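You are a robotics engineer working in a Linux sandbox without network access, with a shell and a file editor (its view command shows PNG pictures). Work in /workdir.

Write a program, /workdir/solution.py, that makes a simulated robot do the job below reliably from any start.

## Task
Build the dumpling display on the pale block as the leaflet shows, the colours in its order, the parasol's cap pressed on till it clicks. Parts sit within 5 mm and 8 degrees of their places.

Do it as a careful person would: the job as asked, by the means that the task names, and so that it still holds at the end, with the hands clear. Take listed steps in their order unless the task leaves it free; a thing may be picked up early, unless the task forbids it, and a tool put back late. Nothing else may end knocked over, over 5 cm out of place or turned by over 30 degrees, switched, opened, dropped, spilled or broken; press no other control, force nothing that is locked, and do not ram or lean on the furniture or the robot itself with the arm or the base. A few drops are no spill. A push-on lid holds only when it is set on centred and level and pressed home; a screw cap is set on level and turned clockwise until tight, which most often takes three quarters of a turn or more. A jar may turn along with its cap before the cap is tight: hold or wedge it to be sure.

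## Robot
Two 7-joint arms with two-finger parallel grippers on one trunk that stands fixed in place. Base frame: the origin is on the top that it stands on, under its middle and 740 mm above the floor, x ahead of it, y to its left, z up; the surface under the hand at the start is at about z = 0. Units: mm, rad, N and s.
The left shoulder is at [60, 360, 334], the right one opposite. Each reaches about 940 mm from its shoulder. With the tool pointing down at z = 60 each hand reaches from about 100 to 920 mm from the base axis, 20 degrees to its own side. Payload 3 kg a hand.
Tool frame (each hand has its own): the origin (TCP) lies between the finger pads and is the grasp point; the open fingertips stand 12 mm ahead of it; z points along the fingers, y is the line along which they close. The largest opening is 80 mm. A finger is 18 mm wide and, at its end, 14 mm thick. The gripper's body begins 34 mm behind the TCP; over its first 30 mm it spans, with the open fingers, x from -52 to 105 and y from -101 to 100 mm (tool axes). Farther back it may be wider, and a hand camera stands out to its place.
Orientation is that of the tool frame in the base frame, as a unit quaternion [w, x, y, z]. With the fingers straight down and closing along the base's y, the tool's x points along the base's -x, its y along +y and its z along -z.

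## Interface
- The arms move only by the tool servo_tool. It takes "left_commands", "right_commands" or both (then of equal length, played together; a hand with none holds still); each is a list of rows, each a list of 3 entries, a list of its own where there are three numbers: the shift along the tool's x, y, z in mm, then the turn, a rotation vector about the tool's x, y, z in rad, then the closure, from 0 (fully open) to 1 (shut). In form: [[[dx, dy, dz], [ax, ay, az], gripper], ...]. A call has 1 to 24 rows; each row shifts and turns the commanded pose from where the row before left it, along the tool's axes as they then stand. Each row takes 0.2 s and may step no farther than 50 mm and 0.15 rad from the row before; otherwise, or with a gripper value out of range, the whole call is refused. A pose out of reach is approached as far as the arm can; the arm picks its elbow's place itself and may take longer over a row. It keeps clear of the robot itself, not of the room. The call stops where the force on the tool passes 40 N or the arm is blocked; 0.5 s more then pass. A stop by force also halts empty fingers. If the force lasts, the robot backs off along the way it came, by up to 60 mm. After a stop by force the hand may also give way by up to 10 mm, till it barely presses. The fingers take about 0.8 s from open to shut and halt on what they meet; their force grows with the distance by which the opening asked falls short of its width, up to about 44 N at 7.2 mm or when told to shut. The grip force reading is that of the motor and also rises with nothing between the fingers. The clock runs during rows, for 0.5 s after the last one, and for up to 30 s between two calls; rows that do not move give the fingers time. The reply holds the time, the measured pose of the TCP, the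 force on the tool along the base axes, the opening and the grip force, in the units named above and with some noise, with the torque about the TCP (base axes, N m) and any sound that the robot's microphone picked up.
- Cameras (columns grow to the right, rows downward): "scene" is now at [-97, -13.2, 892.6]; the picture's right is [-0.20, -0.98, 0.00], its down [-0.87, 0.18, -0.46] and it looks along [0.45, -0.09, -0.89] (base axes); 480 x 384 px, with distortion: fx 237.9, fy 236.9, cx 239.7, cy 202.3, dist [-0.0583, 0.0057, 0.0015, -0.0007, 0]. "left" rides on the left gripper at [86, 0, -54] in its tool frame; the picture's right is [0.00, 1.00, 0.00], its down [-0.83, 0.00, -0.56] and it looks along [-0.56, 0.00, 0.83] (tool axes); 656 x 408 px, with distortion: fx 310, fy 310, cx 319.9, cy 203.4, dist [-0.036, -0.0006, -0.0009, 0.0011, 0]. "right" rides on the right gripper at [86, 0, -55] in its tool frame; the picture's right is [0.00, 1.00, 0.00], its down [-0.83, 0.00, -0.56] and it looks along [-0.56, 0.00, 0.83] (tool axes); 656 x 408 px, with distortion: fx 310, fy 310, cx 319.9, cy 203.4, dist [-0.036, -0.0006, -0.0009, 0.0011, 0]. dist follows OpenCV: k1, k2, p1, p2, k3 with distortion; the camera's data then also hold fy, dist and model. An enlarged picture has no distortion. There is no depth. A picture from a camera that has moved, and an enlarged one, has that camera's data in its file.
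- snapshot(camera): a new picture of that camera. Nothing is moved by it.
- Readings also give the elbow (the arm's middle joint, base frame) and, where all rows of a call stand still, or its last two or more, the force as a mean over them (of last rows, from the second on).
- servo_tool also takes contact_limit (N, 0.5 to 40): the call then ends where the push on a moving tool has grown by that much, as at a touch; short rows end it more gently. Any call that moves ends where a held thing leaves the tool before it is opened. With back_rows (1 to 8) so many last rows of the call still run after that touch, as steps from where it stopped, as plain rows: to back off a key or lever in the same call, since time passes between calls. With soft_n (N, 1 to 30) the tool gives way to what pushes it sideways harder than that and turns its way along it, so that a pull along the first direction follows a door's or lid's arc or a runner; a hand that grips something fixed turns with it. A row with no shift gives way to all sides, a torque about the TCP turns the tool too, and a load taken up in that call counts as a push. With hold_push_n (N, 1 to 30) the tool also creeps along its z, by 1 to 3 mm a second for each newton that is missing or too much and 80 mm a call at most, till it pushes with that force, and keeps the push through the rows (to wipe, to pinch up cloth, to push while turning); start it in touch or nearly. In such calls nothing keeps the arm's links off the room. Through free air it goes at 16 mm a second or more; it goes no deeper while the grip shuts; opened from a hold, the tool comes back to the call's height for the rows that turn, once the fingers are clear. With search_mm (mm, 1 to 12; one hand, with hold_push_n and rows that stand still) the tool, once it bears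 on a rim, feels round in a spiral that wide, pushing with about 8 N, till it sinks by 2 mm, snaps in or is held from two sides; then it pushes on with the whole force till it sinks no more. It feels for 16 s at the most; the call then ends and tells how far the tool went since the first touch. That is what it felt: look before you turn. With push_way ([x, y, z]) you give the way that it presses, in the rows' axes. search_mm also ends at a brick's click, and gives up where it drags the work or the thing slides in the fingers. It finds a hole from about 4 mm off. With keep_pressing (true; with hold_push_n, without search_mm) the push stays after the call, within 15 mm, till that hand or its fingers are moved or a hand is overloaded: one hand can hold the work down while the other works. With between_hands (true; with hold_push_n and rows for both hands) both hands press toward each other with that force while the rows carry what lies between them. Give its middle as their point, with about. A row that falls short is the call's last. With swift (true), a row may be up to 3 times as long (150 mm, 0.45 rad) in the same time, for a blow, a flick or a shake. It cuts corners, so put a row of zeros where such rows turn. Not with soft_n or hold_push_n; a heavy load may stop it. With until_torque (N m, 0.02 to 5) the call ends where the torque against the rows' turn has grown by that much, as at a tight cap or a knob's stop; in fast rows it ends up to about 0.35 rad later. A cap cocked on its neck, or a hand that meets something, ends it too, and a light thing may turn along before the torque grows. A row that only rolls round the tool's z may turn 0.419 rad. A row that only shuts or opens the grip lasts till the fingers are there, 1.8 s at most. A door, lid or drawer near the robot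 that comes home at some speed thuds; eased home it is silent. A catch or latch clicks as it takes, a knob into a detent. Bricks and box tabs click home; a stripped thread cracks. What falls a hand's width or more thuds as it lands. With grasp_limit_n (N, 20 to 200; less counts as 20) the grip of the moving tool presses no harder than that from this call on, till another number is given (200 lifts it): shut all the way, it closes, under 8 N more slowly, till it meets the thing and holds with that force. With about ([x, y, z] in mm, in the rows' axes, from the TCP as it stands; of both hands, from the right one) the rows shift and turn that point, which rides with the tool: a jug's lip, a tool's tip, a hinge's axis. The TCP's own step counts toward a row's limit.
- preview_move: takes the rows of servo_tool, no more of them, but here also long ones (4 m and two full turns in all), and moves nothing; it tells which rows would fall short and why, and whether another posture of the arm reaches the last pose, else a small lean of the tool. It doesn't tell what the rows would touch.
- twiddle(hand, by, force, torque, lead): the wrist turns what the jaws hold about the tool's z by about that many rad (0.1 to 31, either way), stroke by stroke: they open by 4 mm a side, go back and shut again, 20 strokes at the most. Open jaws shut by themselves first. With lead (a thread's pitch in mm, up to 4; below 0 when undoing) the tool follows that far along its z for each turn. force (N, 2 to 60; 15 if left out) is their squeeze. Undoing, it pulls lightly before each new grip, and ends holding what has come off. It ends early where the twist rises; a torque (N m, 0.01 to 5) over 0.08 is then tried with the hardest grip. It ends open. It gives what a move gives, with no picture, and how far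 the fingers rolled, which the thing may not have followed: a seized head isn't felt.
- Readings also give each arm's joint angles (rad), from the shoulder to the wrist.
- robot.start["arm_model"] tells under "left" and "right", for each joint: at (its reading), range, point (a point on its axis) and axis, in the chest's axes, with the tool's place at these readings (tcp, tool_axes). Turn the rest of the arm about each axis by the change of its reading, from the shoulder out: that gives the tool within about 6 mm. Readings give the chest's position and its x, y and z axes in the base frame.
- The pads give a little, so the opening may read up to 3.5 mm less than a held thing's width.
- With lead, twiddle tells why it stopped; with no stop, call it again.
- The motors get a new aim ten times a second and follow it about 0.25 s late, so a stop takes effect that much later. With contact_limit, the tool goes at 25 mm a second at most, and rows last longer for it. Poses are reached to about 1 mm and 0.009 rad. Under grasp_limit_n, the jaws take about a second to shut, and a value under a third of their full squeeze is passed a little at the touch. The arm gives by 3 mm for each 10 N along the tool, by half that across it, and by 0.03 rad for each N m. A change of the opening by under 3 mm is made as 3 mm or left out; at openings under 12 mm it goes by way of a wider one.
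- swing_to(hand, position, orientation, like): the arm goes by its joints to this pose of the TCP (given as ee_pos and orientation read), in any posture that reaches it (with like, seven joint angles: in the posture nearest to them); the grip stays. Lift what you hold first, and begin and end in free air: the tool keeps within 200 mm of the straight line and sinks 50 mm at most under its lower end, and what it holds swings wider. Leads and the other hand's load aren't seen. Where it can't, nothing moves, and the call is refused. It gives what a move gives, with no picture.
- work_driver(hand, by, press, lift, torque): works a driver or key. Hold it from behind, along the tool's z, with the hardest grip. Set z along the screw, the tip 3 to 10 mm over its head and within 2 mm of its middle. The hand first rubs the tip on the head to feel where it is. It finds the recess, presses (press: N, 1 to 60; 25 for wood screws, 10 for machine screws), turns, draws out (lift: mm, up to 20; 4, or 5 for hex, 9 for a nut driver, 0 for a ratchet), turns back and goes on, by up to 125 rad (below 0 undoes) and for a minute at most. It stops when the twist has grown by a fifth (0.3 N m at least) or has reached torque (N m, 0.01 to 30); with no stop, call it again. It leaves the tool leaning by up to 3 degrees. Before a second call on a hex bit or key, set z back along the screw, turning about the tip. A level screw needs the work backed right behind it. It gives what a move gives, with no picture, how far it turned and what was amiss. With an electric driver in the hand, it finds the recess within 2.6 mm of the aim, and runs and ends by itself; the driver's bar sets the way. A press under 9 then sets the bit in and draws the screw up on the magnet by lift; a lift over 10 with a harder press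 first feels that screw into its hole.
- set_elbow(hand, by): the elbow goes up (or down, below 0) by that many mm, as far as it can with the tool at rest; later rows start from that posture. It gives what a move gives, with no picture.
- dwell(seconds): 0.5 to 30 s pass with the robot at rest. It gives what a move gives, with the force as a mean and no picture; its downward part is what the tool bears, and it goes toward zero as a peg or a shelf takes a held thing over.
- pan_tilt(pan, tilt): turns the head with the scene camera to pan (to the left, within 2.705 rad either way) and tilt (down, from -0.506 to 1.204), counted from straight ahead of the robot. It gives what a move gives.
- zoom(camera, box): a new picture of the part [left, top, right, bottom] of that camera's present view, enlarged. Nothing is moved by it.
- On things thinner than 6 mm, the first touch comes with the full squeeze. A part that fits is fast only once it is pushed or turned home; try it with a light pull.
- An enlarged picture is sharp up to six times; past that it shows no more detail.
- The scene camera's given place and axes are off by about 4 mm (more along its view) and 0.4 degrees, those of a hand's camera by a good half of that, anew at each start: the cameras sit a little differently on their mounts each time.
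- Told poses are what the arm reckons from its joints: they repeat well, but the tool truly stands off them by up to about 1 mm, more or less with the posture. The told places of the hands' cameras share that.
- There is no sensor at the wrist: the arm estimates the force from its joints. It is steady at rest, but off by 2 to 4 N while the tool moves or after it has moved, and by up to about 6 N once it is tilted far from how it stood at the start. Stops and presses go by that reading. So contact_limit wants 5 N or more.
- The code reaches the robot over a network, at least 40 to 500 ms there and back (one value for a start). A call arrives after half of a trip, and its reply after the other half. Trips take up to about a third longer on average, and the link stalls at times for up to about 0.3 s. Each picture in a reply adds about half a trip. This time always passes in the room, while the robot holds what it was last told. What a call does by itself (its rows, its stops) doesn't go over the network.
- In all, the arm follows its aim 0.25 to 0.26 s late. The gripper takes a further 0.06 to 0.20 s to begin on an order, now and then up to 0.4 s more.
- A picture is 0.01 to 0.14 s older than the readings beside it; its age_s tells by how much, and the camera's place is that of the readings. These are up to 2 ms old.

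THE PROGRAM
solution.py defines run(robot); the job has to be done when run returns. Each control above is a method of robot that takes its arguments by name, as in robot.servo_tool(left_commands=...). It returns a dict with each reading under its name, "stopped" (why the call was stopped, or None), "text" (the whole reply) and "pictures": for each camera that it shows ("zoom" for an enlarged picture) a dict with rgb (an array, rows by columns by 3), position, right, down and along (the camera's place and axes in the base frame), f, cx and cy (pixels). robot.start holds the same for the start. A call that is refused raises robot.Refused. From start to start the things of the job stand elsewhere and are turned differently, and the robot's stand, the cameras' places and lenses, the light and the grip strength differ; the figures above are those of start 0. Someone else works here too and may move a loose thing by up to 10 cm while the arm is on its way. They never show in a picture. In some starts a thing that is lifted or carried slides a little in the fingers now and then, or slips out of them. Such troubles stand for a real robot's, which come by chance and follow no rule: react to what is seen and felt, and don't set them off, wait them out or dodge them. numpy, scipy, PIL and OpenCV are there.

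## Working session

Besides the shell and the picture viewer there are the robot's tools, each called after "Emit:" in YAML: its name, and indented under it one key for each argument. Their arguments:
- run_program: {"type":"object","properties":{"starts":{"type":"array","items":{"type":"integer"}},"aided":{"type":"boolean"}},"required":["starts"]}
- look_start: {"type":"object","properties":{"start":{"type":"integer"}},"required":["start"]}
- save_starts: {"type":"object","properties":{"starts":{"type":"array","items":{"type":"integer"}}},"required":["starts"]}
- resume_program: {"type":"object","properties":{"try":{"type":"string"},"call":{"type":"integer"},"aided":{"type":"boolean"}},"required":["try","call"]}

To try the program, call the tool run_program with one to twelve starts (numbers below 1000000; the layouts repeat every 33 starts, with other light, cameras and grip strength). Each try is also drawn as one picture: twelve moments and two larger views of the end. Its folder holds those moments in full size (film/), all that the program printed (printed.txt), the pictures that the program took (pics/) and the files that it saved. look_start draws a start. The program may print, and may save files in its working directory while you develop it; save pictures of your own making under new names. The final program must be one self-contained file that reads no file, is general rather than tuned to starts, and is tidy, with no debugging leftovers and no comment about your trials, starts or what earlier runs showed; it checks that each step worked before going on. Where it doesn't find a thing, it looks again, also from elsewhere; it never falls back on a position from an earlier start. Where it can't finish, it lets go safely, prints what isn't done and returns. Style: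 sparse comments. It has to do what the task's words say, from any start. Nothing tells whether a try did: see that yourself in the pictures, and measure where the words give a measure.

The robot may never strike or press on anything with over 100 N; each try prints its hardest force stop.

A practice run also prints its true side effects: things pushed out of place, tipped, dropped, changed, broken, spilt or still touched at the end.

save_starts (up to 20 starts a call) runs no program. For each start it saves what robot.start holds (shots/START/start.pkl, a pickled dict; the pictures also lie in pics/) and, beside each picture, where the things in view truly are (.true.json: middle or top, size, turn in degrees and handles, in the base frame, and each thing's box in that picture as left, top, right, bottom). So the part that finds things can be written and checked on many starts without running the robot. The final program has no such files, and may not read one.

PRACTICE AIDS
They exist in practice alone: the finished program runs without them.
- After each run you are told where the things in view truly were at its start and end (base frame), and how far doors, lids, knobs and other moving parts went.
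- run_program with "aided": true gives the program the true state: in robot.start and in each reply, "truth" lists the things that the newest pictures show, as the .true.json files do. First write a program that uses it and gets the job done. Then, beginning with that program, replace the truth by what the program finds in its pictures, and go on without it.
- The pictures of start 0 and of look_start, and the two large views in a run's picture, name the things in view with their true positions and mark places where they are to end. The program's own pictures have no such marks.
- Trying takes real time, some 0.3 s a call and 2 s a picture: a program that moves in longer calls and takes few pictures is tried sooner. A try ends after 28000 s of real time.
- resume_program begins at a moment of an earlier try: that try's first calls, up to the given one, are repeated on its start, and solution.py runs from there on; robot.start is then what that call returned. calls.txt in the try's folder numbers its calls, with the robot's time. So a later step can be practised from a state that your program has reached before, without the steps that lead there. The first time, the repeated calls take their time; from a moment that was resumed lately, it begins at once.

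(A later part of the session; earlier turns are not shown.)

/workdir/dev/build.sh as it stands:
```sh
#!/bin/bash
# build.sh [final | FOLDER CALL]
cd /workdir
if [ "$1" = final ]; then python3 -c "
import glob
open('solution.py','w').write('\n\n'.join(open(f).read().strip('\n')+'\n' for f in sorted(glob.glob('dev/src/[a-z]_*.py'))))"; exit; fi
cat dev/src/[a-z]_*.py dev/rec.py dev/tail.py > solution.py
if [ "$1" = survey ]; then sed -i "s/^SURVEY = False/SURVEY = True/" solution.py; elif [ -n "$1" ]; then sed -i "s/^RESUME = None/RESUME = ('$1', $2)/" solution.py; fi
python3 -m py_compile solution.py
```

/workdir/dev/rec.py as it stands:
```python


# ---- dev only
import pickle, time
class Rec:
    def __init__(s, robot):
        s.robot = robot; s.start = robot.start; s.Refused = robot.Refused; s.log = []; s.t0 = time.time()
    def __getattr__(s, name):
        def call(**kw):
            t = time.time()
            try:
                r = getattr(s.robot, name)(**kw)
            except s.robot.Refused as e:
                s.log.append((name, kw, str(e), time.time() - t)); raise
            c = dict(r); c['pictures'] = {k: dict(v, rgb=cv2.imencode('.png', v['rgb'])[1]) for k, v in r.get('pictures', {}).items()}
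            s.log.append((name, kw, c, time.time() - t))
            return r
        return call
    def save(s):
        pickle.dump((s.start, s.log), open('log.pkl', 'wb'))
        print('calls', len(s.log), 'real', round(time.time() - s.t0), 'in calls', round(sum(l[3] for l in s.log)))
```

```bash
cd /workdir && sed -n 330,620p dev/src/g_job.py; cat dev/tail.py dev/st.py dev/t5.py dev/sum.sh dev/tr.sh dev/ed.py
```

```text
            legs = []
            for (routes, mates), around in ((self.taking(part, T, grasp.tool), solids + own),
                                            (self.giving(part, base, seat, grasp.tool), solids)):
                legs.append((routes, tightness(routes, grasp.opening, around, self.solids(mates)), around))
                cost += legs[-1][1].min()
            for routes, rough, around in legs:
                if cost >= best[0] - 1:
                    cost = np.inf
                    break
                cost += rate(arm, routes, rough - rough.min(), around, self.other(arm).parked)[0].min()
            if cost < best[0]:
                best = cost, arm, grasp
        return best

    # ---- handling parts

    def check_hold(self, arm):
        if arm.width < arm.grasp.width / 2:
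            part, arm.held = arm.held, None
            raise Trouble(f"the {part.name} slipped out")

    def approach(self, arm, part, grasp):
        """Hovers over a part and measures; gives its pose, turned as it is to be gripped."""
        arm.open(grasp.opening)
        for _ in range(3):
            planned = part.pose
            routes, mates = self.taking(part, planned, grasp.tool)
            turn = part.kind.turns[self.go(arm, routes, grasp.opening, mates)]
            around = deck_around(planned) if part.base else apply(planned, Z * 10) + ring(22, 0)
            view = self.look(arm, np.vstack([*part.hulls(), around]))
            if part is self.cap and not part.base and self.turn_about(view, part):
                raise Awkward("the cap points the other way")
            self.refit(view, part, spot(planned))
            if part.shape is DUMPLING and is_other_colour(view, part.kind, part.pose):
                raise Trouble(f"this is no {part.name}")
            if near(planned @ turn @ grasp.tool, part.pose @ turn @ grasp.tool, 7, 8):
                break
        return part.pose @ turn

    def grip(self, arm, part, grasp):
        T = self.approach(arm, part, grasp)
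        goal = T @ grasp.tool
        touched = arm.slide(*[shift(z=height) @ goal for height in (HOVER - 12, 4, 2, 0)], step=7, contact_limit=9)
        short = arm.pose[2, 3] > goal[2, 3] + 3
        if not short:
            arm.open(0)
        if not -3 < arm.width - grasp.width < 1.5:
            arm.open(grasp.opening)
            arm.slide(shift(z=HOVER) @ goal)
            raise (Awkward if short and not touched else Trouble)(f"the fingers did not get the {part.name}")
        arm.held, arm.grasp, arm.in_hand = part, grasp, inv(arm.pose) @ T
        part.base = part.seat = None
        arm.heard_click = False

    def take(self, arm, part, grasp):
        self.grip(arm, part, grasp)
        arm.slide(*[shift(z=height) @ arm.pose for height in (6, 14, 28, HOVER)])
        self.check_hold(arm)

    def aim(self, arm, base, seat):
        """Hovers over a seat and measures; gives the tool's pose for letting go and the way up from there."""
        part = arm.held
        for _ in range(3):
            routes, mates = self.giving(part, base, seat, inv(arm.in_hand))
            self.check_hold(arm)
            best = self.go(arm, routes, arm.grasp.opening, mates)
            self.check_hold(arm)
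            T, depth = self.entry(part, base, seat)
            self.refit_held(arm)
            if base:
                view = self.look(arm, np.vstack([deck_around(T), *(base.hulls() if base in self.parts else ())]))
                self.refit(view, base, spot(T))
            T, depth = self.entry(part, base, seat)
            goal = T @ part.kind.turns[best] @ inv(arm.in_hand)
            if near(goal, routes[best, 0], 8, 5):
                break
        return goal, T[:3, 2] if base else Z, depth

    def give(self, arm, base, seat):
        part = arm.held
        for attempt in range(7):
            goal, up, depth = self.aim(arm, base, seat)
            turn = 2.4 * attempt
            goal = shift(*np.array([np.cos(turn), np.sin(turn)]) * .3 * max(0, attempt - 1)) @ goal
            arm.settle(pose(up * (depth + 6)) @ goal, spot(arm.in_hand), .8 if part.shape is DUMPLING else .3)
            self.check_hold(arm)
            seated = not (part.shape is DUMPLING and base)
            arm.slide(pose(up * -3 * seated) @ goal, step=3 if seated else 5, contact_limit=8)
            self.check_hold(arm)
            if (spot(arm.pose) - spot(goal)) @ up < max(depth / 3, 4):
                break
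            arm.slide(pose(up * (depth + 26)) @ goal)
        else:
            raise Trouble(f"the {part.name} does not go in")
        self.release(arm, base, seat, max(depth + 26, HOVER))

    def press_cap(self, arm):
        for force in 20, 32:
            if not arm.heard_click:
                arm.slide(pose(self.pole.pose[:3, 2] * -16) @ arm.pose, step=1.5, contact_limit=force)
        self.clicked = arm.heard_click

    def tops_off(self, part, base):
        return base in self.parts and part is [rider for rider in self.parts if rider.home[0] is base][-1]

    def straighten(self, arm, base):
        """Sticks and pole can lean in the block; the last part on them serves to stand them up.

        A loaded stick doesn't balance, so it is rocked over to rest just past upright on a wall of its slot.
        """
        home = spot(arm.held.place)
        across = base.place[:3, 1] * np.sign((spot(arm.pose @ arm.in_hand) - home) @ base.place[:3, 1])
        upright = base.place @ inv(base.pose) @ arm.pose
        for offset in (3.5, -1.8) if base.kind is STICKS else (0,):
            miss = (home + across * offset - spot(upright @ arm.in_hand)) * [1, 1, 0]
            arm.slide(pose(miss) @ upright, step=2, contact_limit=8)
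        base.base, base.seat = base.home

    def release(self, arm, base, seat, rise):
        part = arm.held
        if part is self.cap and base and not self.clicked:
            self.press_cap(arm)
        if self.tops_off(part, base):
            self.straighten(arm, base)
        arm.let_go()
        part.base, part.seat = base, seat
        arm.slide(pose((base.pose[:3, 2] if base else Z) * rise) @ arm.pose)

    def confirm(self, arm, part):
        """Checks that a part sits where it was put, and tells how far it is beside its place in the display."""
        around = deck_around(part.pose) if part.base else spot(part.pose) + ring(20, 0)
        view = self.look(arm, np.vstack([*part.hulls(), around]))
        if part.base:
            with contextlib.suppress(Trouble):
                self.refit(view, part.base, spot(part.pose))
        T, support = self.fit(view, part)
        if support < SURE or norm(spot(T) - spot(part.pose)) > 5 or angle(T[:3, 2], part.pose[:3, 2]) > 6:
            raise Trouble(f"the {part.name} is not seen in its place")
        if part.base in self.fixtures:
            part.pose = T
        middle = Z * part.shape.length / 2
        return norm((apply(T, middle) - apply(part.place, middle))[:2])

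    def finish(self, arm, part, grasp):
        """Confirms a part, and takes hold of it again while its stack leans or the cap has not clicked."""
        base, seat = part.base, part.seat
        for attempt in range(4):
            viewer = arm
            if part is self.cap and base:  # from the side, the pole's lean doesn't show well
                self.park(arm)
                viewer = min(self.arms, key=lambda arm: norm(spot(arm.pose) - spot(part.pose)))
            leaning = self.confirm(viewer, part) > 3.4 and self.tops_off(part, base)
            loose = part is self.cap and base and not self.clicked
            if attempt == 3 or not (leaning or loose):
                break
            self.grip(arm, part, grasp)
            self.release(arm, base, seat, HOVER)
        if loose:
            raise Trouble("the cap did not click")

    def move(self, part, base, seat):
        _, arm, grasp = self.choose(part, part.pose, base, seat)
        origin = part.base, part.seat
        try:
            if not arm:
                raise Trouble(f"there is no way to bring the {part.name} to its place")
            self.park(self.other(arm))
            if base and part.base is base:
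                self.approach(arm, part, grasp)
            else:
                self.take(arm, part, grasp)
                self.give(arm, base, seat)
            self.finish(arm, part, grasp)
        except Trouble as trouble:
            part.failed.append((arm, grasp))
            if arm and arm.held:
                self.put_back(arm, *origin)
            if not isinstance(trouble, Awkward):
                part.base = part.seat = None
            raise

    def put_back(self, arm, base, seat):
        with contextlib.suppress(Trouble):
            self.give(arm, base, seat)
        for _ in range(3):
            with contextlib.suppress(Trouble):
                self.set_down(arm)
        if arm.held:
            raise Hopeless(f"the {arm.held.name} can't be put down")

    def free_places(self, count):
        """Places on the bare table, the roomiest first."""
        places = self.ground(40)
        places = places[(places[:, 0] > 180) & (np.abs(places[:, 1]) < 480) & (places[:, 2] == 0)]
        space = sum(clearance(np.c_[places + Z * 20, np.full(len(places), radius)][:, None], self.solids()[1:])
                    for radius in (30, 60, 90))
        merits = space - norm(places - [350, 0, 0], axis=1) / 20
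        return places[peaks(merits - merits.min(), places, 90, count)]

    def set_down(self, arm):
        if not arm.held:
            return
        level = pose(-apply(arm.pose, spot(arm.in_hand))) @ arm.pose
        lowest = min(apply(level @ arm.in_hand, np.vstack(arm.held.shape.corners))[:, 2].min(),
                     carry(level, hand_spheres(arm.width))[:, 2].min() - 10)
        goals = (pose(self.free_places(8) - Z * lowest)[:, None] @ turns(30) @ level).reshape(-1, 4, 4)
        best = self.go(arm, pose(np.outer([0, 1], Z * 26)) @ goals[:, None], arm.grasp.opening)
        self.give(arm, None, goals[best] @ arm.in_hand)

    @contextlib.contextmanager
    def supposing(self, parts):
        """For planning: as if these parts were at home."""
        before = [(part.base, part.seat) for part in parts]
        for part in parts:
            part.base, part.seat = part.home
        yield
        for part, place in zip(parts, before):
            part.base, part.seat = place

    def restage(self, part):
        """Lays a part elsewhere if that is easier than bringing it home from where it lies, when its turn comes."""
        earlier = [other for other in self.parts[:self.parts.index(part)] if not other.done]
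        with self.supposing(earlier):
            limit = min(self.choose(part, part.pose, *part.home)[0] - 3, 28)
        if limit < EASY or self.choose(part, part.pose, None, part.pose)[0] > 2 * limit:
            return
        rests = [rest for rest in part.kind.rests if abs(rest[2, 2] - part.pose[2, 2]) < .5]
        for place in self.free_places(5):
            stages = [pose(place) @ rest for rest in rests[::1 + len(rests) // 13]]
            with self.supposing(earlier):
                costs = [self.choose(part, stage, *part.home)[0] for stage in stages]
            for i in np.argsort(costs)[:4]:
                if costs[i] < EASY and self.choose(part, part.pose, None, stages[i])[0] < limit:
                    return self.move(part, None, stages[i])

    def look_ahead(self):
        """Moves canopy and cap while there is still room to get at them."""
        for part in self.canopy, self.cap:
            if part.base is None and part.seat is not None:
                try:
                    self.restage(part)
                except Trouble as trouble:
                    print(f"{part.name}: {trouble}")

    def swap_for_easier(self, part):
        """Of loose parts that are alike, one that is hard to get at waits till its neighbours are gone."""
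        twins = [twin for twin in self.parts if twin.kind is part.kind and twin.base is None and twin.seat is not None]
        if len(twins) > 1 and self.choose(part, part.pose, *part.home)[0] > EASY:
            twin = min(twins, key=lambda twin: self.choose(twin, twin.pose, *part.home)[0])
            part.seat, part.failed, twin.seat, twin.failed = twin.seat, twin.failed, part.seat, part.failed

    def install(self, part):
        for _ in range(8):
            try:
                if part.seat is None:
                    self.survey([part])
                if part.seat is None:
                    break
                if part.base is None:
                    self.swap_for_easier(part)
                    self.restage(part)
                self.move(part, *part.home)
                part.done = True
                return
            except Trouble as trouble:
                print(f"{part.name}: {trouble}")
        raise Trouble(f"the {part.name} could not be " + ("found" if part.seat is None else "put in its place"))

    def leave(self):
        for arm in self.arms:
            with contextlib.suppress(Trouble):
                self.set_down(arm)
                self.park(arm)


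def run(robot):
    job = Job(robot)
    try:
        job.get_bearings()
        for _, parts in itertools.groupby(job.parts, lambda part: part.shape):
            job.look_ahead()
            for part in parts:
                job.install(part)
    except (Trouble, Hopeless, robot.Refused) as trouble:
        print(f"Stopped: {trouble}. Not done:", ", ".join(part.name for part in job.parts if not part.done))
    job.leave()

RESUME = None
SURVEY = False
np.set_printoptions(precision=1, suppress=True, linewidth=200)
def six(T): return np.r_[spot(T), np.degrees(rotvec_of(T))]
_run = run
def run(robot):
    r = Rec(robot); out = open('trace.txt', 'w'); states = {}; fits = []
    base0 = 0
    if RESUME:
        folder, base0 = RESUME
        s0 = pickle.load(open(f'/workdir/runs/{folder}/log.pkl', 'rb'))[0]
        r.start = dict(s0, **{k: v for k, v in robot.start.items() if k != 'pictures'})
    def now():
        for l in r.log[::-1]:
            if isinstance(l[2], dict) and 't' in l[2]: return l[2]['t']
        return 0
    def say(*a): print(len(r.log) + base0, f'{now():.0f}s', *a, file=out, flush=True)
    def wrap(cls, name, before=None, after=None):
        f = getattr(cls, name)
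        def g(*a, **k):
            c = before(*a, **k) if before else None
            try: v = f(*a, **k)
            except Trouble as e:
                say('  !!', name, e); raise
            if after: after(c, v, *a, **k)
            return v
        setattr(cls, name, g)
    def fit_after(c, v, j, view, thing, *a, **k):
        fits.append((len(r.log) + base0, thing.name, c, v[0], v[1]))
        if not quiet: say('   fit', thing.name, f'{v[1]:.2f}', 'd', spot(v[0]) - spot(c), np.degrees(rotvec_of(v[0] @ inv(c))))
    quiet = []
    wrap(Job, 'fit', lambda j, v, t, *a, **k: t.pose, fit_after)
    wrap(Job, 'find_loose', lambda *a: quiet.append(1), lambda c, v, j, vs, ps: (quiet.clear(), [say('  found', p.name, None if p.seat is None else (spot(p.pose), p.pose[:3, 2])) for p in ps]))
    wrap(Job, 'find_fixtures', None, lambda c, v, j, vs: say(' fixtures', *[f'{t.name} {None if t.seat is None else six(t.pose)[[0, 1, 5]]}' for t in j.fixtures], j.walls))
    def held_after(c, v, j, a):
        fits.append((len(r.log) + base0, a.held.name, a.pose @ c, a.pose @ a.in_hand, -1))
        say('   held', 'd', spot(a.in_hand) - spot(c), np.degrees(rotvec_of(a.in_hand @ inv(c))))
    wrap(Job, 'refit_held', lambda j, a: a.in_hand, held_after)
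    def save_state(j, *a):
        T = j.fixtures + j.parts
        states[len(r.log) + base0] = dict(things=[(None if t.base is None else T.index(t.base), t.seat, getattr(t, 'done', 0)) for t in T],
            arms=[(a.mount, a.table_tint, a.parked, a.closure) for a in j.arms], walls=j.walls, room=j.room)
    wrap(Job, 'install', lambda j, p: (save_state(j), say('INSTALL', j.parts.index(p), p.name)))
    wrap(Job, 'look_ahead', save_state)
    wrap(Job, 'grip', lambda j, a, p, g: say(' take', p.name, a.side, six(g.tool), 'at', spot(p.pose)), lambda c, v, j, a, p, g: say(' took w', a.width, 'inhand', six(a.in_hand)))
    wrap(Job, 'give', lambda j, a, b, s: say(' give', a.held.name, b and b.name))
    wrap(Job, 'confirm', None, lambda c, v, j, a, p: say('   beside', round(v, 1), 'base', None if p.base is None else (inv(j.block.pose) @ p.base.pose)[:2, 2] * 57.3))
    wrap(Job, 'survey', lambda j, n: say('SURVEY', len(n)))
    wrap(Job, 'get_bearings', None, lambda c, v, j: say('mounts', *[a.mount * [1, 1, 1, 57, 57, 57] for a in j.arms], 'block', six(j.block.pose)))
    wrap(Arm, 'settle', None, lambda c, v, a, g, p, w: say('   settled', apply(a.pose, p) - apply(g, p)))
    def slide_after(c, v, a, *g, **k):
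        if 'contact_limit' in k or v: say('   slide', k.get('contact_limit'), 'STOP' if v else '', 'off', spot(a.pose) - spot(g[-1]), 'F', r.log[-1][2][a.side + '_contact_force'], 'w', a.width, r.log[-1][2].get('heard', ''))
    wrap(Arm, 'slide', None, slide_after)
    wrap(Arm, 'swing', None, lambda c, v, a, q, *g: v or say('   refused', a.side, np.round(q * 10), spot(a.tcp(q))))
    if RESUME:
        _install = Job.install; Job.install = lambda j, p: p.done or _install(j, p)
        def get_bearings(j):
            s = pickle.load(open(f'/workdir/runs/{folder}/states.pkl', 'rb'))[0][base0]; T = j.fixtures + j.parts
            for t, (b, seat, done) in zip(T, s['things']): t.base, t.seat, t.done = None if b is None else T[b], seat, done
            for a, x in zip(j.arms, s['arms']): a.mount, a.table_tint, a.parked, a.closure = x
            j.walls, j.room = s['walls'], s['room']
        Job.get_bearings = get_bearings
    if SURVEY:
        def halt(j):
            save_state(j); raise Hopeless('survey only')
        Job.look_ahead = halt
    try: _run(r)
    finally:
        for k, l in enumerate(r.log):
            if isinstance(l[2], dict) and 'heard' in l[2]: print('heard', k + 1 + base0, l[2]['heard'])
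        r.save(); pickle.dump((states, fits), open('states.pkl', 'wb')); print('robot time', round(now()))
import sys; sys.path.insert(0,'/workdir')
from dev.fits import *
def job_at(spec,key,call=None):
    run,*st=map(int,spec.split(':'))
    d=glob.glob(f'/workdir/runs/{run:03d}_start{st[0] if st else "*"}')[0]
    s0,log=pickle.load(open(d+'/log.pkl','rb'))[:2]; states,fits=pickle.load(open(d+'/states.pkl','rb'))
    j=Job(Rb(s0)); s=states[key]; T=j.fixtures+j.parts
    for t,(b,seat,done) in zip(T,s['things']): t.base,t.seat,t.done=None if b is None else T[b],seat,done
    for a,x in zip(j.arms,s['arms']): a.mount,a.table_tint,a.parked,a.closure=x
    j.walls,j.room=s['walls'],s['room']
    r=[l[2] for l in log[:call or key] if isinstance(l[2],dict) and 'left_ee_pos' in l[2]][-1]
    for a in j.arms: a.read(r)
    return j
# offline planning over surveyed layouts
import sys; sys.path.insert(0,'/workdir')
from dev.t4 import *
FF=pickle.load(open('/tmp/fix.pkl','rb'))
def job_for(st,run):
    get,V,arms,log=views_of(run,st); tr,th=truth(st,log); F=FF[st]
    r=Rb(pickle.load(open(f'shots/{st}/start.pkl','rb'))); j=Job(r)
    for a in j.arms: a.read([x for n,k,x,t in log if n=='swing_to'][-1]); a.parked=a.outline(a.q)
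    for t in j.fixtures: t.seat=F[t.name]
    back=F['block'][0,3]+388; side=F['wall']; j.walls=back,side
    j.room=room(back,side)
    B=[t for t in th if 'dump' in t['name']]
    for p in j.parts:
        if p.shape is DUMPLING: t=next(t for t in B if t['name']==p.name); B.remove(t); p.seat=shift(*t['centre'][:2],4)
    j.canopy.seat=F['canopy']; j.cap.seat=F['cap']
    if j.cap.seat[2,2]>.9: j.cap.seat=j.cap.seat@CAPS.rests[3]
    return j
def name(g): z=g.tool[:3,2]; return f"{np.degrees(np.arcsin(-g.tool[2,0])) if abs(z[2])>.01 else -90*np.sign(g.tool[2,0]):.0f}"+('e' if g.width==40 else '')
if __name__=='__main__':
  for st in map(int,sys.argv[1:]):
    j=job_for(st,14 if st<3 else 15); t0=time.time(); print(st,end=': ')
    for p in j.parts:
        Ts=[p.pose]+([p.pose@shift(z=10)@spin(Y,180)@shift(z=-10)] if p is j.cap else [])
        for T in Ts:
            c,a,g=j.choose(p,T,*p.home); print(f"{p.name[:2] if not p.shape is DUMPLING else ''}{a.side[0].upper() if a else '-'}{name(g) if g else ''}:{c:.0f}",end=' ')
        p.base,p.seat=p.home
    print(round(time.time()-t0),'s',flush=True)
#!/bin/bash
# sum.sh RUN [START...] : one line per run with the notable events
for d in /workdir/runs/$1_start${2:-*}; do echo; echo "== ${d##*_}"; sed 's/np.float64//g; s/np.int64//g; s/array//g; s/  */ /g; s/ dumpling//g; s/\[ /[/g' $d/trace.txt | awk '
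/INSTALL/{printf " |%s:%s",$4,$1; n=$4; next}
/ take /{printf " %s",toupper(substr($5,1,1)); next}
/SURVEY/{printf " SURVEY"; next}
/beside/{if(n>=12&&n<=15||n>=18) printf " b%s",$4; next}
/held d/{s=$0; gsub(/[][]/," ",s); split(s,a," "); if(a[5]^2+a[6]^2+a[7]^2>9||a[8]^2+a[9]^2+a[10]^2>9) printf " SLID@%s(%s,%s,%s;%s,%s,%s)",$1,a[5],a[6],a[7],a[8],a[9],a[10]; next}
/STOP/{s=$0; sub(/.*off/,"",s); gsub(/[][]/," ",s); split(s,a," "); if(a[3]>6&&n<19||$4=="None") printf " S%s",a[3]; next}
/refused/{printf " ref"; next}
/!!/{sub(/ [0-9]+s !!/,""); printf " [%s]",$0}'; done; echo
grep -v -e '  found [gbwyp][rhei]' /workdir/runs/$1*/trace.txt | sed 's/np.float64//g; s/np.int64//g; s/array//g; s/  */ /g; s/ dumpling//' | cut -c1-150
A,B,C,D,E_,F,G=[f'/workdir/dev/src/{n}.py' for n in 'a_geom b_parts c_arm d_plan e_vision f_find g_job'.split()]
def sub(f,a,b,new):
    s=open(f).read(); i=s.index(a); j=s.index(b,i) if b else len(s); open(f,'w').write(s[:i]+new+s[j:])
def rep(f,a,new):
    s=open(f).read(); assert a in s,(f,a); open(f,'w').write(s.replace(a,new))
```

```bash
cd /workdir && dev/build.sh survey && ls runs | tail -5 && du -sh runs && df -h . | tail -1 && nproc && free -g | head -2
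```

```text
025_start16
025_start18
025_start19
025_start21
025_start22
2.3G	runs
/dev/vda        252G  3.8G   78G   5% /
2
               total        used        free      shared  buff/cache   available
Mem:               3           0           3           0           0           3
```

Emit:
run_program:
  starts: [3,14,17,20,23,24,25]
  aided: true

```text
start 3: the program ran to its end; ended at 67 s after 45 calls; force stops 0; side effects: none; picture: runs/026_start3/film.png
truly, at the start (base frame, mm): bamboo stick middle [372.0, -378.0, 85.0], turned -81.0 degrees; bamboo stick middle [379.0, -422.0, 85.0], turned -81.0 degrees; bamboo stick middle [386.0, -467.0, 85.0], turned -81.0 degrees; bamboo stick middle [393.0, -511.0, 85.0], turned -81.0 degrees; green dumpling middle [281.0, 209.0, 18.0], turned -102.0 degrees; white dumpling middle [415.0, 245.0, 18.0], turned -102.0 degrees; pink dumpling middle [245.0, 343.0, 18.0], turned -102.0 degrees; brown dumpling middle [341.0, 197.0, 18.0], turned -102.0 degrees; yellow dumpling middle [305.0, 331.0, 18.0], turned -102.0 degrees; green dumpling middle [366.0, 318.0, 18.0], turned -102.0 degrees; green dumpling middle [232.0, 282.0, 18.0], turned -102.0 degrees; white dumpling middle [354.0, 257.0, 18.0], turned -102.0 degrees; pink dumpling middle [402.0, 184.0, 18.0], turned -102.0 degrees; brown dumpling middle [220.0, 221.0, 18.0], turned -102.0 degrees; yellow dumpling middle [427.0, 306.0, 18.0], turned -102.0 degrees; green dumpling middle [293.0, 270.0, 18.0], turned -102.0 degrees
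truly, at the end (base frame, mm): bamboo stick middle [372.0, -378.0, 85.0], turned -81.0 degrees; bamboo stick middle [379.0, -422.0, 85.0], turned -81.0 degrees; bamboo stick middle [386.0, -467.0, 85.0], turned -81.0 degrees; bamboo stick middle [393.0, -511.0, 85.0], turned -81.0 degrees; green dumpling middle [281.0, 209.0, 18.0], turned -102.0 degrees; white dumpling middle [415.0, 245.0, 18.0], turned -102.0 degrees; pink dumpling middle [245.0, 343.0, 18.0], turned -102.0 degrees; brown dumpling middle [341.0, 197.0, 18.0], turned -102.0 degrees; yellow dumpling middle [305.0, 331.0, 18.0], turned -102.0 degrees; green dumpling middle [366.0, 318.0, 18.0], turned -102.0 degrees; green dumpling middle [232.0, 282.0, 18.0], turned -102.0 degrees; white dumpling middle [354.0, 257.0, 18.0], turned -102.0 degrees; pink dumpling middle [402.0, 184.0, 18.0], turned -102.0 degrees; brown dumpling middle [220.0, 221.0, 18.0], turned -102.0 degrees; yellow dumpling middle [427.0, 306.0, 18.0], turned -102.0 degrees; green dumpling middle [293.0, 270.0, 18.0], turned -102.0 degrees
Stopped: survey only. Not done: stick, stick, stick, stick, green dumpling, brown dumpling, green dumpling, brown dumpling, white dumpling, yellow dumpling, white dumpling, yellow dumpling, pink dumpling, green dumpling, pink dumpling, green dumpling, sign, pole, canopy, cap
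calls 45 real 175 in calls 109
robot time 41

start 14: the program ran to its end; ended at 78 s after 47 calls; force stops 0; side effects: none; picture: runs/026_start14/film.png
truly, at the start (base frame, mm): bamboo stick middle [334.0, -322.0, 85.0], turned -94.0 degrees; bamboo stick middle [331.0, -367.0, 85.0], turned -94.0 degrees; bamboo stick middle [328.0, -412.0, 85.0], turned -94.0 degrees; bamboo stick middle [325.0, -457.0, 85.0], turned -94.0 degrees; green dumpling middle [323.0, 157.0, 18.0], turned -85.0 degrees; white dumpling middle [442.0, 230.0, 18.0], turned -85.0 degrees; pink dumpling middle [251.0, 275.0, 18.0], turned -85.0 degrees; brown dumpling middle [385.0, 163.0, 18.0], turned -85.0 degrees; yellow dumpling middle [313.0, 281.0, 18.0], turned -85.0 degrees; green dumpling middle [374.0, 286.0, 18.0], turned -85.0 degrees; green dumpling middle [256.0, 214.0, 18.0], turned -85.0 degrees; white dumpling middle [380.0, 224.0, 18.0], turned -85.0 degrees; pink dumpling middle [447.0, 168.0, 18.0], turned -85.0 degrees; brown dumpling middle [262.0, 152.0, 18.0], turned -85.0 degrees; yellow dumpling middle [436.0, 292.0, 18.0], turned -85.0 degrees; green dumpling middle [318.0, 219.0, 18.0], turned -85.0 degrees
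truly, at the end (base frame, mm): bamboo stick middle [334.0, -322.0, 85.0], turned -94.0 degrees; bamboo stick middle [331.0, -367.0, 85.0], turned -94.0 degrees; bamboo stick middle [328.0, -412.0, 85.0], turned -94.0 degrees; bamboo stick middle [325.0, -457.0, 85.0], turned -94.0 degrees; green dumpling middle [323.0, 157.0, 18.0], turned -85.0 degrees; white dumpling middle [442.0, 230.0, 18.0], turned -85.0 degrees; pink dumpling middle [251.0, 275.0, 18.0], turned -85.0 degrees; brown dumpling middle [385.0, 163.0, 18.0], turned -85.0 degrees; yellow dumpling middle [313.0, 281.0, 18.0], turned -85.0 degrees; green dumpling middle [374.0, 286.0, 18.0], turned -85.0 degrees; green dumpling middle [256.0, 214.0, 18.0], turned -85.0 degrees; white dumpling middle [380.0, 224.0, 18.0], turned -85.0 degrees; pink dumpling middle [447.0, 168.0, 18.0], turned -85.0 degrees; brown dumpling middle [262.0, 152.0, 18.0], turned -85.0 degrees; yellow dumpling middle [436.0, 292.0, 18.0], turned -85.0 degrees; green dumpling middle [318.0, 219.0, 18.0], turned -85.0 degrees
Stopped: survey only. Not done: stick, stick, stick, stick, green dumpling, brown dumpling, green dumpling, brown dumpling, white dumpling, yellow dumpling, white dumpling, yellow dumpling, pink dumpling, green dumpling, pink dumpling, green dumpling, sign, pole, canopy, cap
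calls 47 real 175 in calls 112
robot time 47

start 17: the program ran to its end; ended at 77 s after 47 calls; force stops 0; side effects: none; picture: runs/026_start17/film.png
truly, at the start (base frame, mm): bamboo stick middle [257.0, -248.0, 85.0], turned -88.0 degrees; bamboo stick middle [261.0, -338.0, 85.0], turned -88.0 degrees; green dumpling middle [306.0, 330.0, 18.0], turned -88.0 degrees; white dumpling middle [428.0, 397.0, 18.0], turned -88.0 degrees; brown dumpling middle [368.0, 333.0, 18.0], turned -88.0 degrees; yellow dumpling middle [301.0, 454.0, 18.0], turned -88.0 degrees; green dumpling middle [363.0, 456.0, 18.0], turned -88.0 degrees; white dumpling middle [366.0, 395.0, 18.0], turned -88.0 degrees; pink dumpling middle [430.0, 335.0, 18.0], turned -88.0 degrees; brown dumpling middle [244.0, 327.0, 18.0], turned -88.0 degrees; yellow dumpling middle [425.0, 459.0, 18.0], turned -88.0 degrees; green dumpling middle [304.0, 392.0, 18.0], turned -88.0 degrees; blue sign middle [321.0, -220.0, 63.0], turned -88.0 degrees; parasol pole middle [325.0, -312.0, 102.0], turned -88.0 degrees; parasol canopy middle [120.0, -204.0, 19.0], turned 50.0 degrees; display leaflet middle [569.0, 55.0, 133.0], turned -90.0 degrees
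truly, at the end (base frame, mm): bamboo stick middle [255.0, -203.0, 85.0], turned -88.0 degrees; bamboo stick middle [257.0, -248.0, 85.0], turned -88.0 degrees; bamboo stick middle [259.0, -293.0, 85.0], turned -88.0 degrees; bamboo stick middle [261.0, -338.0, 85.0], turned -88.0 degrees; green dumpling middle [306.0, 330.0, 18.0], turned -88.0 degrees; white dumpling middle [428.0, 397.0, 18.0], turned -88.0 degrees; pink dumpling middle [239.0, 451.0, 18.0], turned -88.0 degrees; brown dumpling middle [368.0, 333.0, 18.0], turned -88.0 degrees; yellow dumpling middle [301.0, 454.0, 18.0], turned -88.0 degrees; green dumpling middle [363.0, 456.0, 18.0], turned -88.0 degrees; green dumpling middle [242.0, 389.0, 18.0], turned -88.0 degrees; white dumpling middle [366.0, 395.0, 18.0], turned -88.0 degrees; pink dumpling middle [430.0, 335.0, 18.0], turned -88.0 degrees; brown dumpling middle [244.0, 327.0, 18.0], turned -88.0 degrees; yellow dumpling middle [425.0, 459.0, 18.0], turned -88.0 degrees; green dumpling middle [304.0, 392.0, 18.0], turned -88.0 degrees
Stopped: survey only. Not done: stick, stick, stick, stick, green dumpling, brown dumpling, green dumpling, brown dumpling, white dumpling, yellow dumpling, white dumpling, yellow dumpling, pink dumpling, green dumpling, pink dumpling, green dumpling, sign, pole, canopy, cap
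calls 47 real 182 in calls 115
robot time 48

start 20: the program ran to its end; ended at 70 s after 47 calls; force stops 0; side effects: none; picture: runs/026_start20/film.png
truly, at the start (base frame, mm): bamboo stick middle [440.0, -265.0, 85.0], turned -117.0 degrees; bamboo stick middle [420.0, -306.0, 85.0], turned -117.0 degrees; bamboo stick middle [400.0, -346.0, 85.0], turned -117.0 degrees; bamboo stick middle [380.0, -386.0, 85.0], turned -117.0 degrees; green dumpling middle [304.0, 276.0, 18.0], turned -80.0 degrees; white dumpling middle [415.0, 359.0, 18.0], turned -80.0 degrees; pink dumpling middle [221.0, 387.0, 18.0], turned -80.0 degrees; brown dumpling middle [365.0, 287.0, 18.0], turned -80.0 degrees; yellow dumpling middle [282.0, 398.0, 18.0], turned -80.0 degrees; green dumpling middle [343.0, 409.0, 18.0], turned -80.0 degrees; green dumpling middle [232.0, 326.0, 18.0], turned -80.0 degrees; white dumpling middle [354.0, 348.0, 18.0], turned -80.0 degrees; pink dumpling middle [426.0, 298.0, 18.0], turned -80.0 degrees; brown dumpling middle [243.0, 265.0, 18.0], turned -80.0 degrees; yellow dumpling middle [404.0, 420.0, 18.0], turned -80.0 degrees; green dumpling middle [293.0, 337.0, 18.0], turned -80.0 degrees
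truly, at the end (base frame, mm): bamboo stick middle [440.0, -265.0, 85.0], turned -117.0 degrees; bamboo stick middle [420.0, -306.0, 85.0], turned -117.0 degrees; bamboo stick middle [400.0, -346.0, 85.0], turned -117.0 degrees; bamboo stick middle [380.0, -386.0, 85.0], turned -117.0 degrees; green dumpling middle [304.0, 276.0, 18.0], turned -80.0 degrees; white dumpling middle [415.0, 359.0, 18.0], turned -80.0 degrees; pink dumpling middle [221.0, 387.0, 18.0], turned -80.0 degrees; brown dumpling middle [365.0, 287.0, 18.0], turned -80.0 degrees; yellow dumpling middle [282.0, 398.0, 18.0], turned -80.0 degrees; green dumpling middle [343.0, 409.0, 18.0], turned -80.0 degrees; green dumpling middle [232.0, 326.0, 18.0], turned -80.0 degrees; white dumpling middle [354.0, 348.0, 18.0], turned -80.0 degrees; pink dumpling middle [426.0, 298.0, 18.0], turned -80.0 degrees; brown dumpling middle [243.0, 265.0, 18.0], turned -80.0 degrees; yellow dumpling middle [404.0, 420.0, 18.0], turned -80.0 degrees; green dumpling middle [293.0, 337.0, 18.0], turned -80.0 degrees
Stopped: survey only. Not done: stick, stick, stick, stick, green dumpling, brown dumpling, green dumpling, brown dumpling, white dumpling, yellow dumpling, white dumpling, yellow dumpling, pink dumpling, green dumpling, pink dumpling, green dumpling, sign, pole, canopy, cap
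calls 47 real 165 in calls 100
robot time 45

start 23: the program ran to its end; ended at 71 s after 46 calls; force stops 0; side effects: none; picture: runs/026_start23/film.png
truly, at the start (base frame, mm): bamboo stick middle [406.0, -360.0, 85.0], turned -96.0 degrees; bamboo stick middle [402.0, -404.0, 85.0], turned -96.0 degrees; bamboo stick middle [397.0, -449.0, 85.0], turned -96.0 degrees; bamboo stick middle [392.0, -494.0, 85.0], turned -96.0 degrees; green dumpling middle [425.0, 173.0, 18.0], turned -91.0 degrees; white dumpling middle [551.0, 233.0, 18.0], turned -91.0 degrees; pink dumpling middle [366.0, 298.0, 18.0], turned -91.0 degrees; brown dumpling middle [487.0, 172.0, 18.0], turned -91.0 degrees; yellow dumpling middle [428.0, 297.0, 18.0], turned -91.0 degrees; green dumpling middle [490.0, 296.0, 18.0], turned -91.0 degrees; green dumpling middle [365.0, 236.0, 18.0], turned -91.0 degrees; white dumpling middle [489.0, 234.0, 18.0], turned -91.0 degrees; pink dumpling middle [549.0, 171.0, 18.0], turned -91.0 degrees; brown dumpling middle [363.0, 174.0, 18.0], turned -91.0 degrees; yellow dumpling middle [552.0, 295.0, 18.0], turned -91.0 degrees; green dumpling middle [427.0, 235.0, 18.0], turned -91.0 degrees
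truly, at the end (base frame, mm): bamboo stick middle [406.0, -360.0, 85.0], turned -96.0 degrees; bamboo stick middle [402.0, -404.0, 85.0], turned -96.0 degrees; bamboo stick middle [397.0, -449.0, 85.0], turned -96.0 degrees; bamboo stick middle [392.0, -494.0, 85.0], turned -96.0 degrees; green dumpling middle [425.0, 173.0, 18.0], turned -91.0 degrees; white dumpling middle [551.0, 233.0, 18.0], turned -91.0 degrees; pink dumpling middle [366.0, 298.0, 18.0], turned -91.0 degrees; brown dumpling middle [487.0, 172.0, 18.0], turned -91.0 degrees; yellow dumpling middle [428.0, 297.0, 18.0], turned -91.0 degrees; green dumpling middle [490.0, 296.0, 18.0], turned -91.0 degrees; green dumpling middle [365.0, 236.0, 18.0], turned -91.0 degrees; white dumpling middle [489.0, 234.0, 18.0], turned -91.0 degrees; pink dumpling middle [549.0, 171.0, 18.0], turned -91.0 degrees; brown dumpling middle [363.0, 174.0, 18.0], turned -91.0 degrees; yellow dumpling middle [552.0, 295.0, 18.0], turned -91.0 degrees; green dumpling middle [427.0, 235.0, 18.0], turned -91.0 degrees
Stopped: survey only. Not done: stick, stick, stick, stick, green dumpling, brown dumpling, green dumpling, brown dumpling, white dumpling, yellow dumpling, white dumpling, yellow dumpling, pink dumpling, green dumpling, pink dumpling, green dumpling, sign, pole, canopy, cap
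calls 46 real 168 in calls 107
robot time 44

start 24: the program ran to its end; ended at 77 s after 45 calls; force stops 0; side effects: none; picture: runs/026_start24/film.png
truly, at the start (base frame, mm): bamboo stick middle [398.0, -382.0, 85.0], turned -91.0 degrees; bamboo stick middle [397.0, -427.0, 85.0], turned -91.0 degrees; bamboo stick middle [397.0, -472.0, 85.0], turned -91.0 degrees; bamboo stick middle [396.0, -517.0, 85.0], turned -91.0 degrees; green dumpling middle [234.0, 209.0, 18.0], turned -109.0 degrees; white dumpling middle [371.0, 227.0, 18.0], turned -109.0 degrees; pink dumpling middle [216.0, 346.0, 18.0], turned -109.0 degrees; brown dumpling middle [292.0, 189.0, 18.0], turned -109.0 degrees; yellow dumpling middle [275.0, 326.0, 18.0], turned -109.0 degrees; green dumpling middle [333.0, 306.0, 18.0], turned -109.0 degrees; green dumpling middle [196.0, 288.0, 18.0], turned -109.0 degrees; white dumpling middle [313.0, 247.0, 18.0], turned -109.0 degrees; pink dumpling middle [351.0, 168.0, 18.0], turned -109.0 degrees; brown dumpling middle [175.0, 229.0, 18.0], turned -109.0 degrees; yellow dumpling middle [392.0, 285.0, 18.0], turned -109.0 degrees; green dumpling middle [254.0, 268.0, 18.0], turned -109.0 degrees
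truly, at the end (base frame, mm): bamboo stick middle [398.0, -382.0, 85.0], turned -91.0 degrees; bamboo stick middle [397.0, -427.0, 85.0], turned -91.0 degrees; bamboo stick middle [397.0, -472.0, 85.0], turned -91.0 degrees; bamboo stick middle [396.0, -517.0, 85.0], turned -91.0 degrees; green dumpling middle [234.0, 209.0, 18.0], turned -109.0 degrees; white dumpling middle [371.0, 227.0, 18.0], turned -109.0 degrees; pink dumpling middle [216.0, 346.0, 18.0], turned -109.0 degrees; brown dumpling middle [292.0, 189.0, 18.0], turned -109.0 degrees; yellow dumpling middle [275.0, 326.0, 18.0], turned -109.0 degrees; green dumpling middle [333.0, 306.0, 18.0], turned -109.0 degrees; green dumpling middle [196.0, 288.0, 18.0], turned -109.0 degrees; white dumpling middle [313.0, 247.0, 18.0], turned -109.0 degrees; pink dumpling middle [351.0, 168.0, 18.0], turned -109.0 degrees; brown dumpling middle [175.0, 229.0, 18.0], turned -109.0 degrees; yellow dumpling middle [392.0, 285.0, 18.0], turned -109.0 degrees; green dumpling middle [254.0, 268.0, 18.0], turned -109.0 degrees
Stopped: survey only. Not done: stick, stick, stick, stick, green dumpling, brown dumpling, green dumpling, brown dumpling, white dumpling, yellow dumpling, white dumpling, yellow dumpling, pink dumpling, green dumpling, pink dumpling, green dumpling, sign, pole, canopy, cap
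calls 45 real 181 in calls 117
robot time 47

start 25: the program ran to its end; ended at 71 s after 48 calls; force stops 0; side effects: none; picture: runs/026_start25/film.png
truly, at the start (base frame, mm): bamboo stick middle [337.0, -391.0, 85.0], turned -73.0 degrees; bamboo stick middle [364.0, -477.0, 85.0], turned -73.0 degrees; bamboo stick middle [377.0, -520.0, 85.0], turned -73.0 degrees; green dumpling middle [258.0, 203.0, 18.0], turned -111.0 degrees; white dumpling middle [396.0, 218.0, 18.0], turned -111.0 degrees; pink dumpling middle [244.0, 341.0, 18.0], turned -111.0 degrees; brown dumpling middle [316.0, 182.0, 18.0], turned -111.0 degrees; yellow dumpling middle [302.0, 320.0, 18.0], turned -111.0 degrees; green dumpling middle [360.0, 298.0, 18.0], turned -111.0 degrees; green dumpling middle [222.0, 283.0, 18.0], turned -111.0 degrees; white dumpling middle [338.0, 240.0, 18.0], turned -111.0 degrees; pink dumpling middle [374.0, 160.0, 18.0], turned -111.0 degrees; brown dumpling middle [200.0, 225.0, 18.0], turned -111.0 degrees; yellow dumpling middle [418.0, 276.0, 18.0], turned -111.0 degrees; green dumpling middle [280.0, 262.0, 18.0], turned -111.0 degrees; blue sign middle [405.0, -391.0, 63.0], turned -73.0 degrees
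truly, at the end (base frame, mm): bamboo stick middle [337.0, -391.0, 85.0], turned -73.0 degrees; bamboo stick middle [350.0, -434.0, 85.0], turned -73.0 degrees; bamboo stick middle [364.0, -477.0, 85.0], turned -73.0 degrees; bamboo stick middle [377.0, -520.0, 85.0], turned -73.0 degrees; green dumpling middle [258.0, 203.0, 18.0], turned -111.0 degrees; white dumpling middle [396.0, 218.0, 18.0], turned -111.0 degrees; pink dumpling middle [244.0, 341.0, 18.0], turned -111.0 degrees; brown dumpling middle [316.0, 182.0, 18.0], turned -111.0 degrees; yellow dumpling middle [302.0, 320.0, 18.0], turned -111.0 degrees; green dumpling middle [360.0, 298.0, 18.0], turned -111.0 degrees; green dumpling middle [222.0, 283.0, 18.0], turned -111.0 degrees; white dumpling middle [338.0, 240.0, 18.0], turned -111.0 degrees; pink dumpling middle [374.0, 160.0, 18.0], turned -111.0 degrees; brown dumpling middle [200.0, 225.0, 18.0], turned -111.0 degrees; yellow dumpling middle [418.0, 276.0, 18.0], turned -111.0 degrees; green dumpling middle [280.0, 262.0, 18.0], turned -111.0 degrees
Stopped: survey only. Not done: stick, stick, stick, stick, green dumpling, brown dumpling, green dumpling, brown dumpling, white dumpling, yellow dumpling, white dumpling, yellow dumpling, pink dumpling, green dumpling, pink dumpling, green dumpling, sign, pole, canopy, cap
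calls 48 real 185 in calls 116
robot time 43
```

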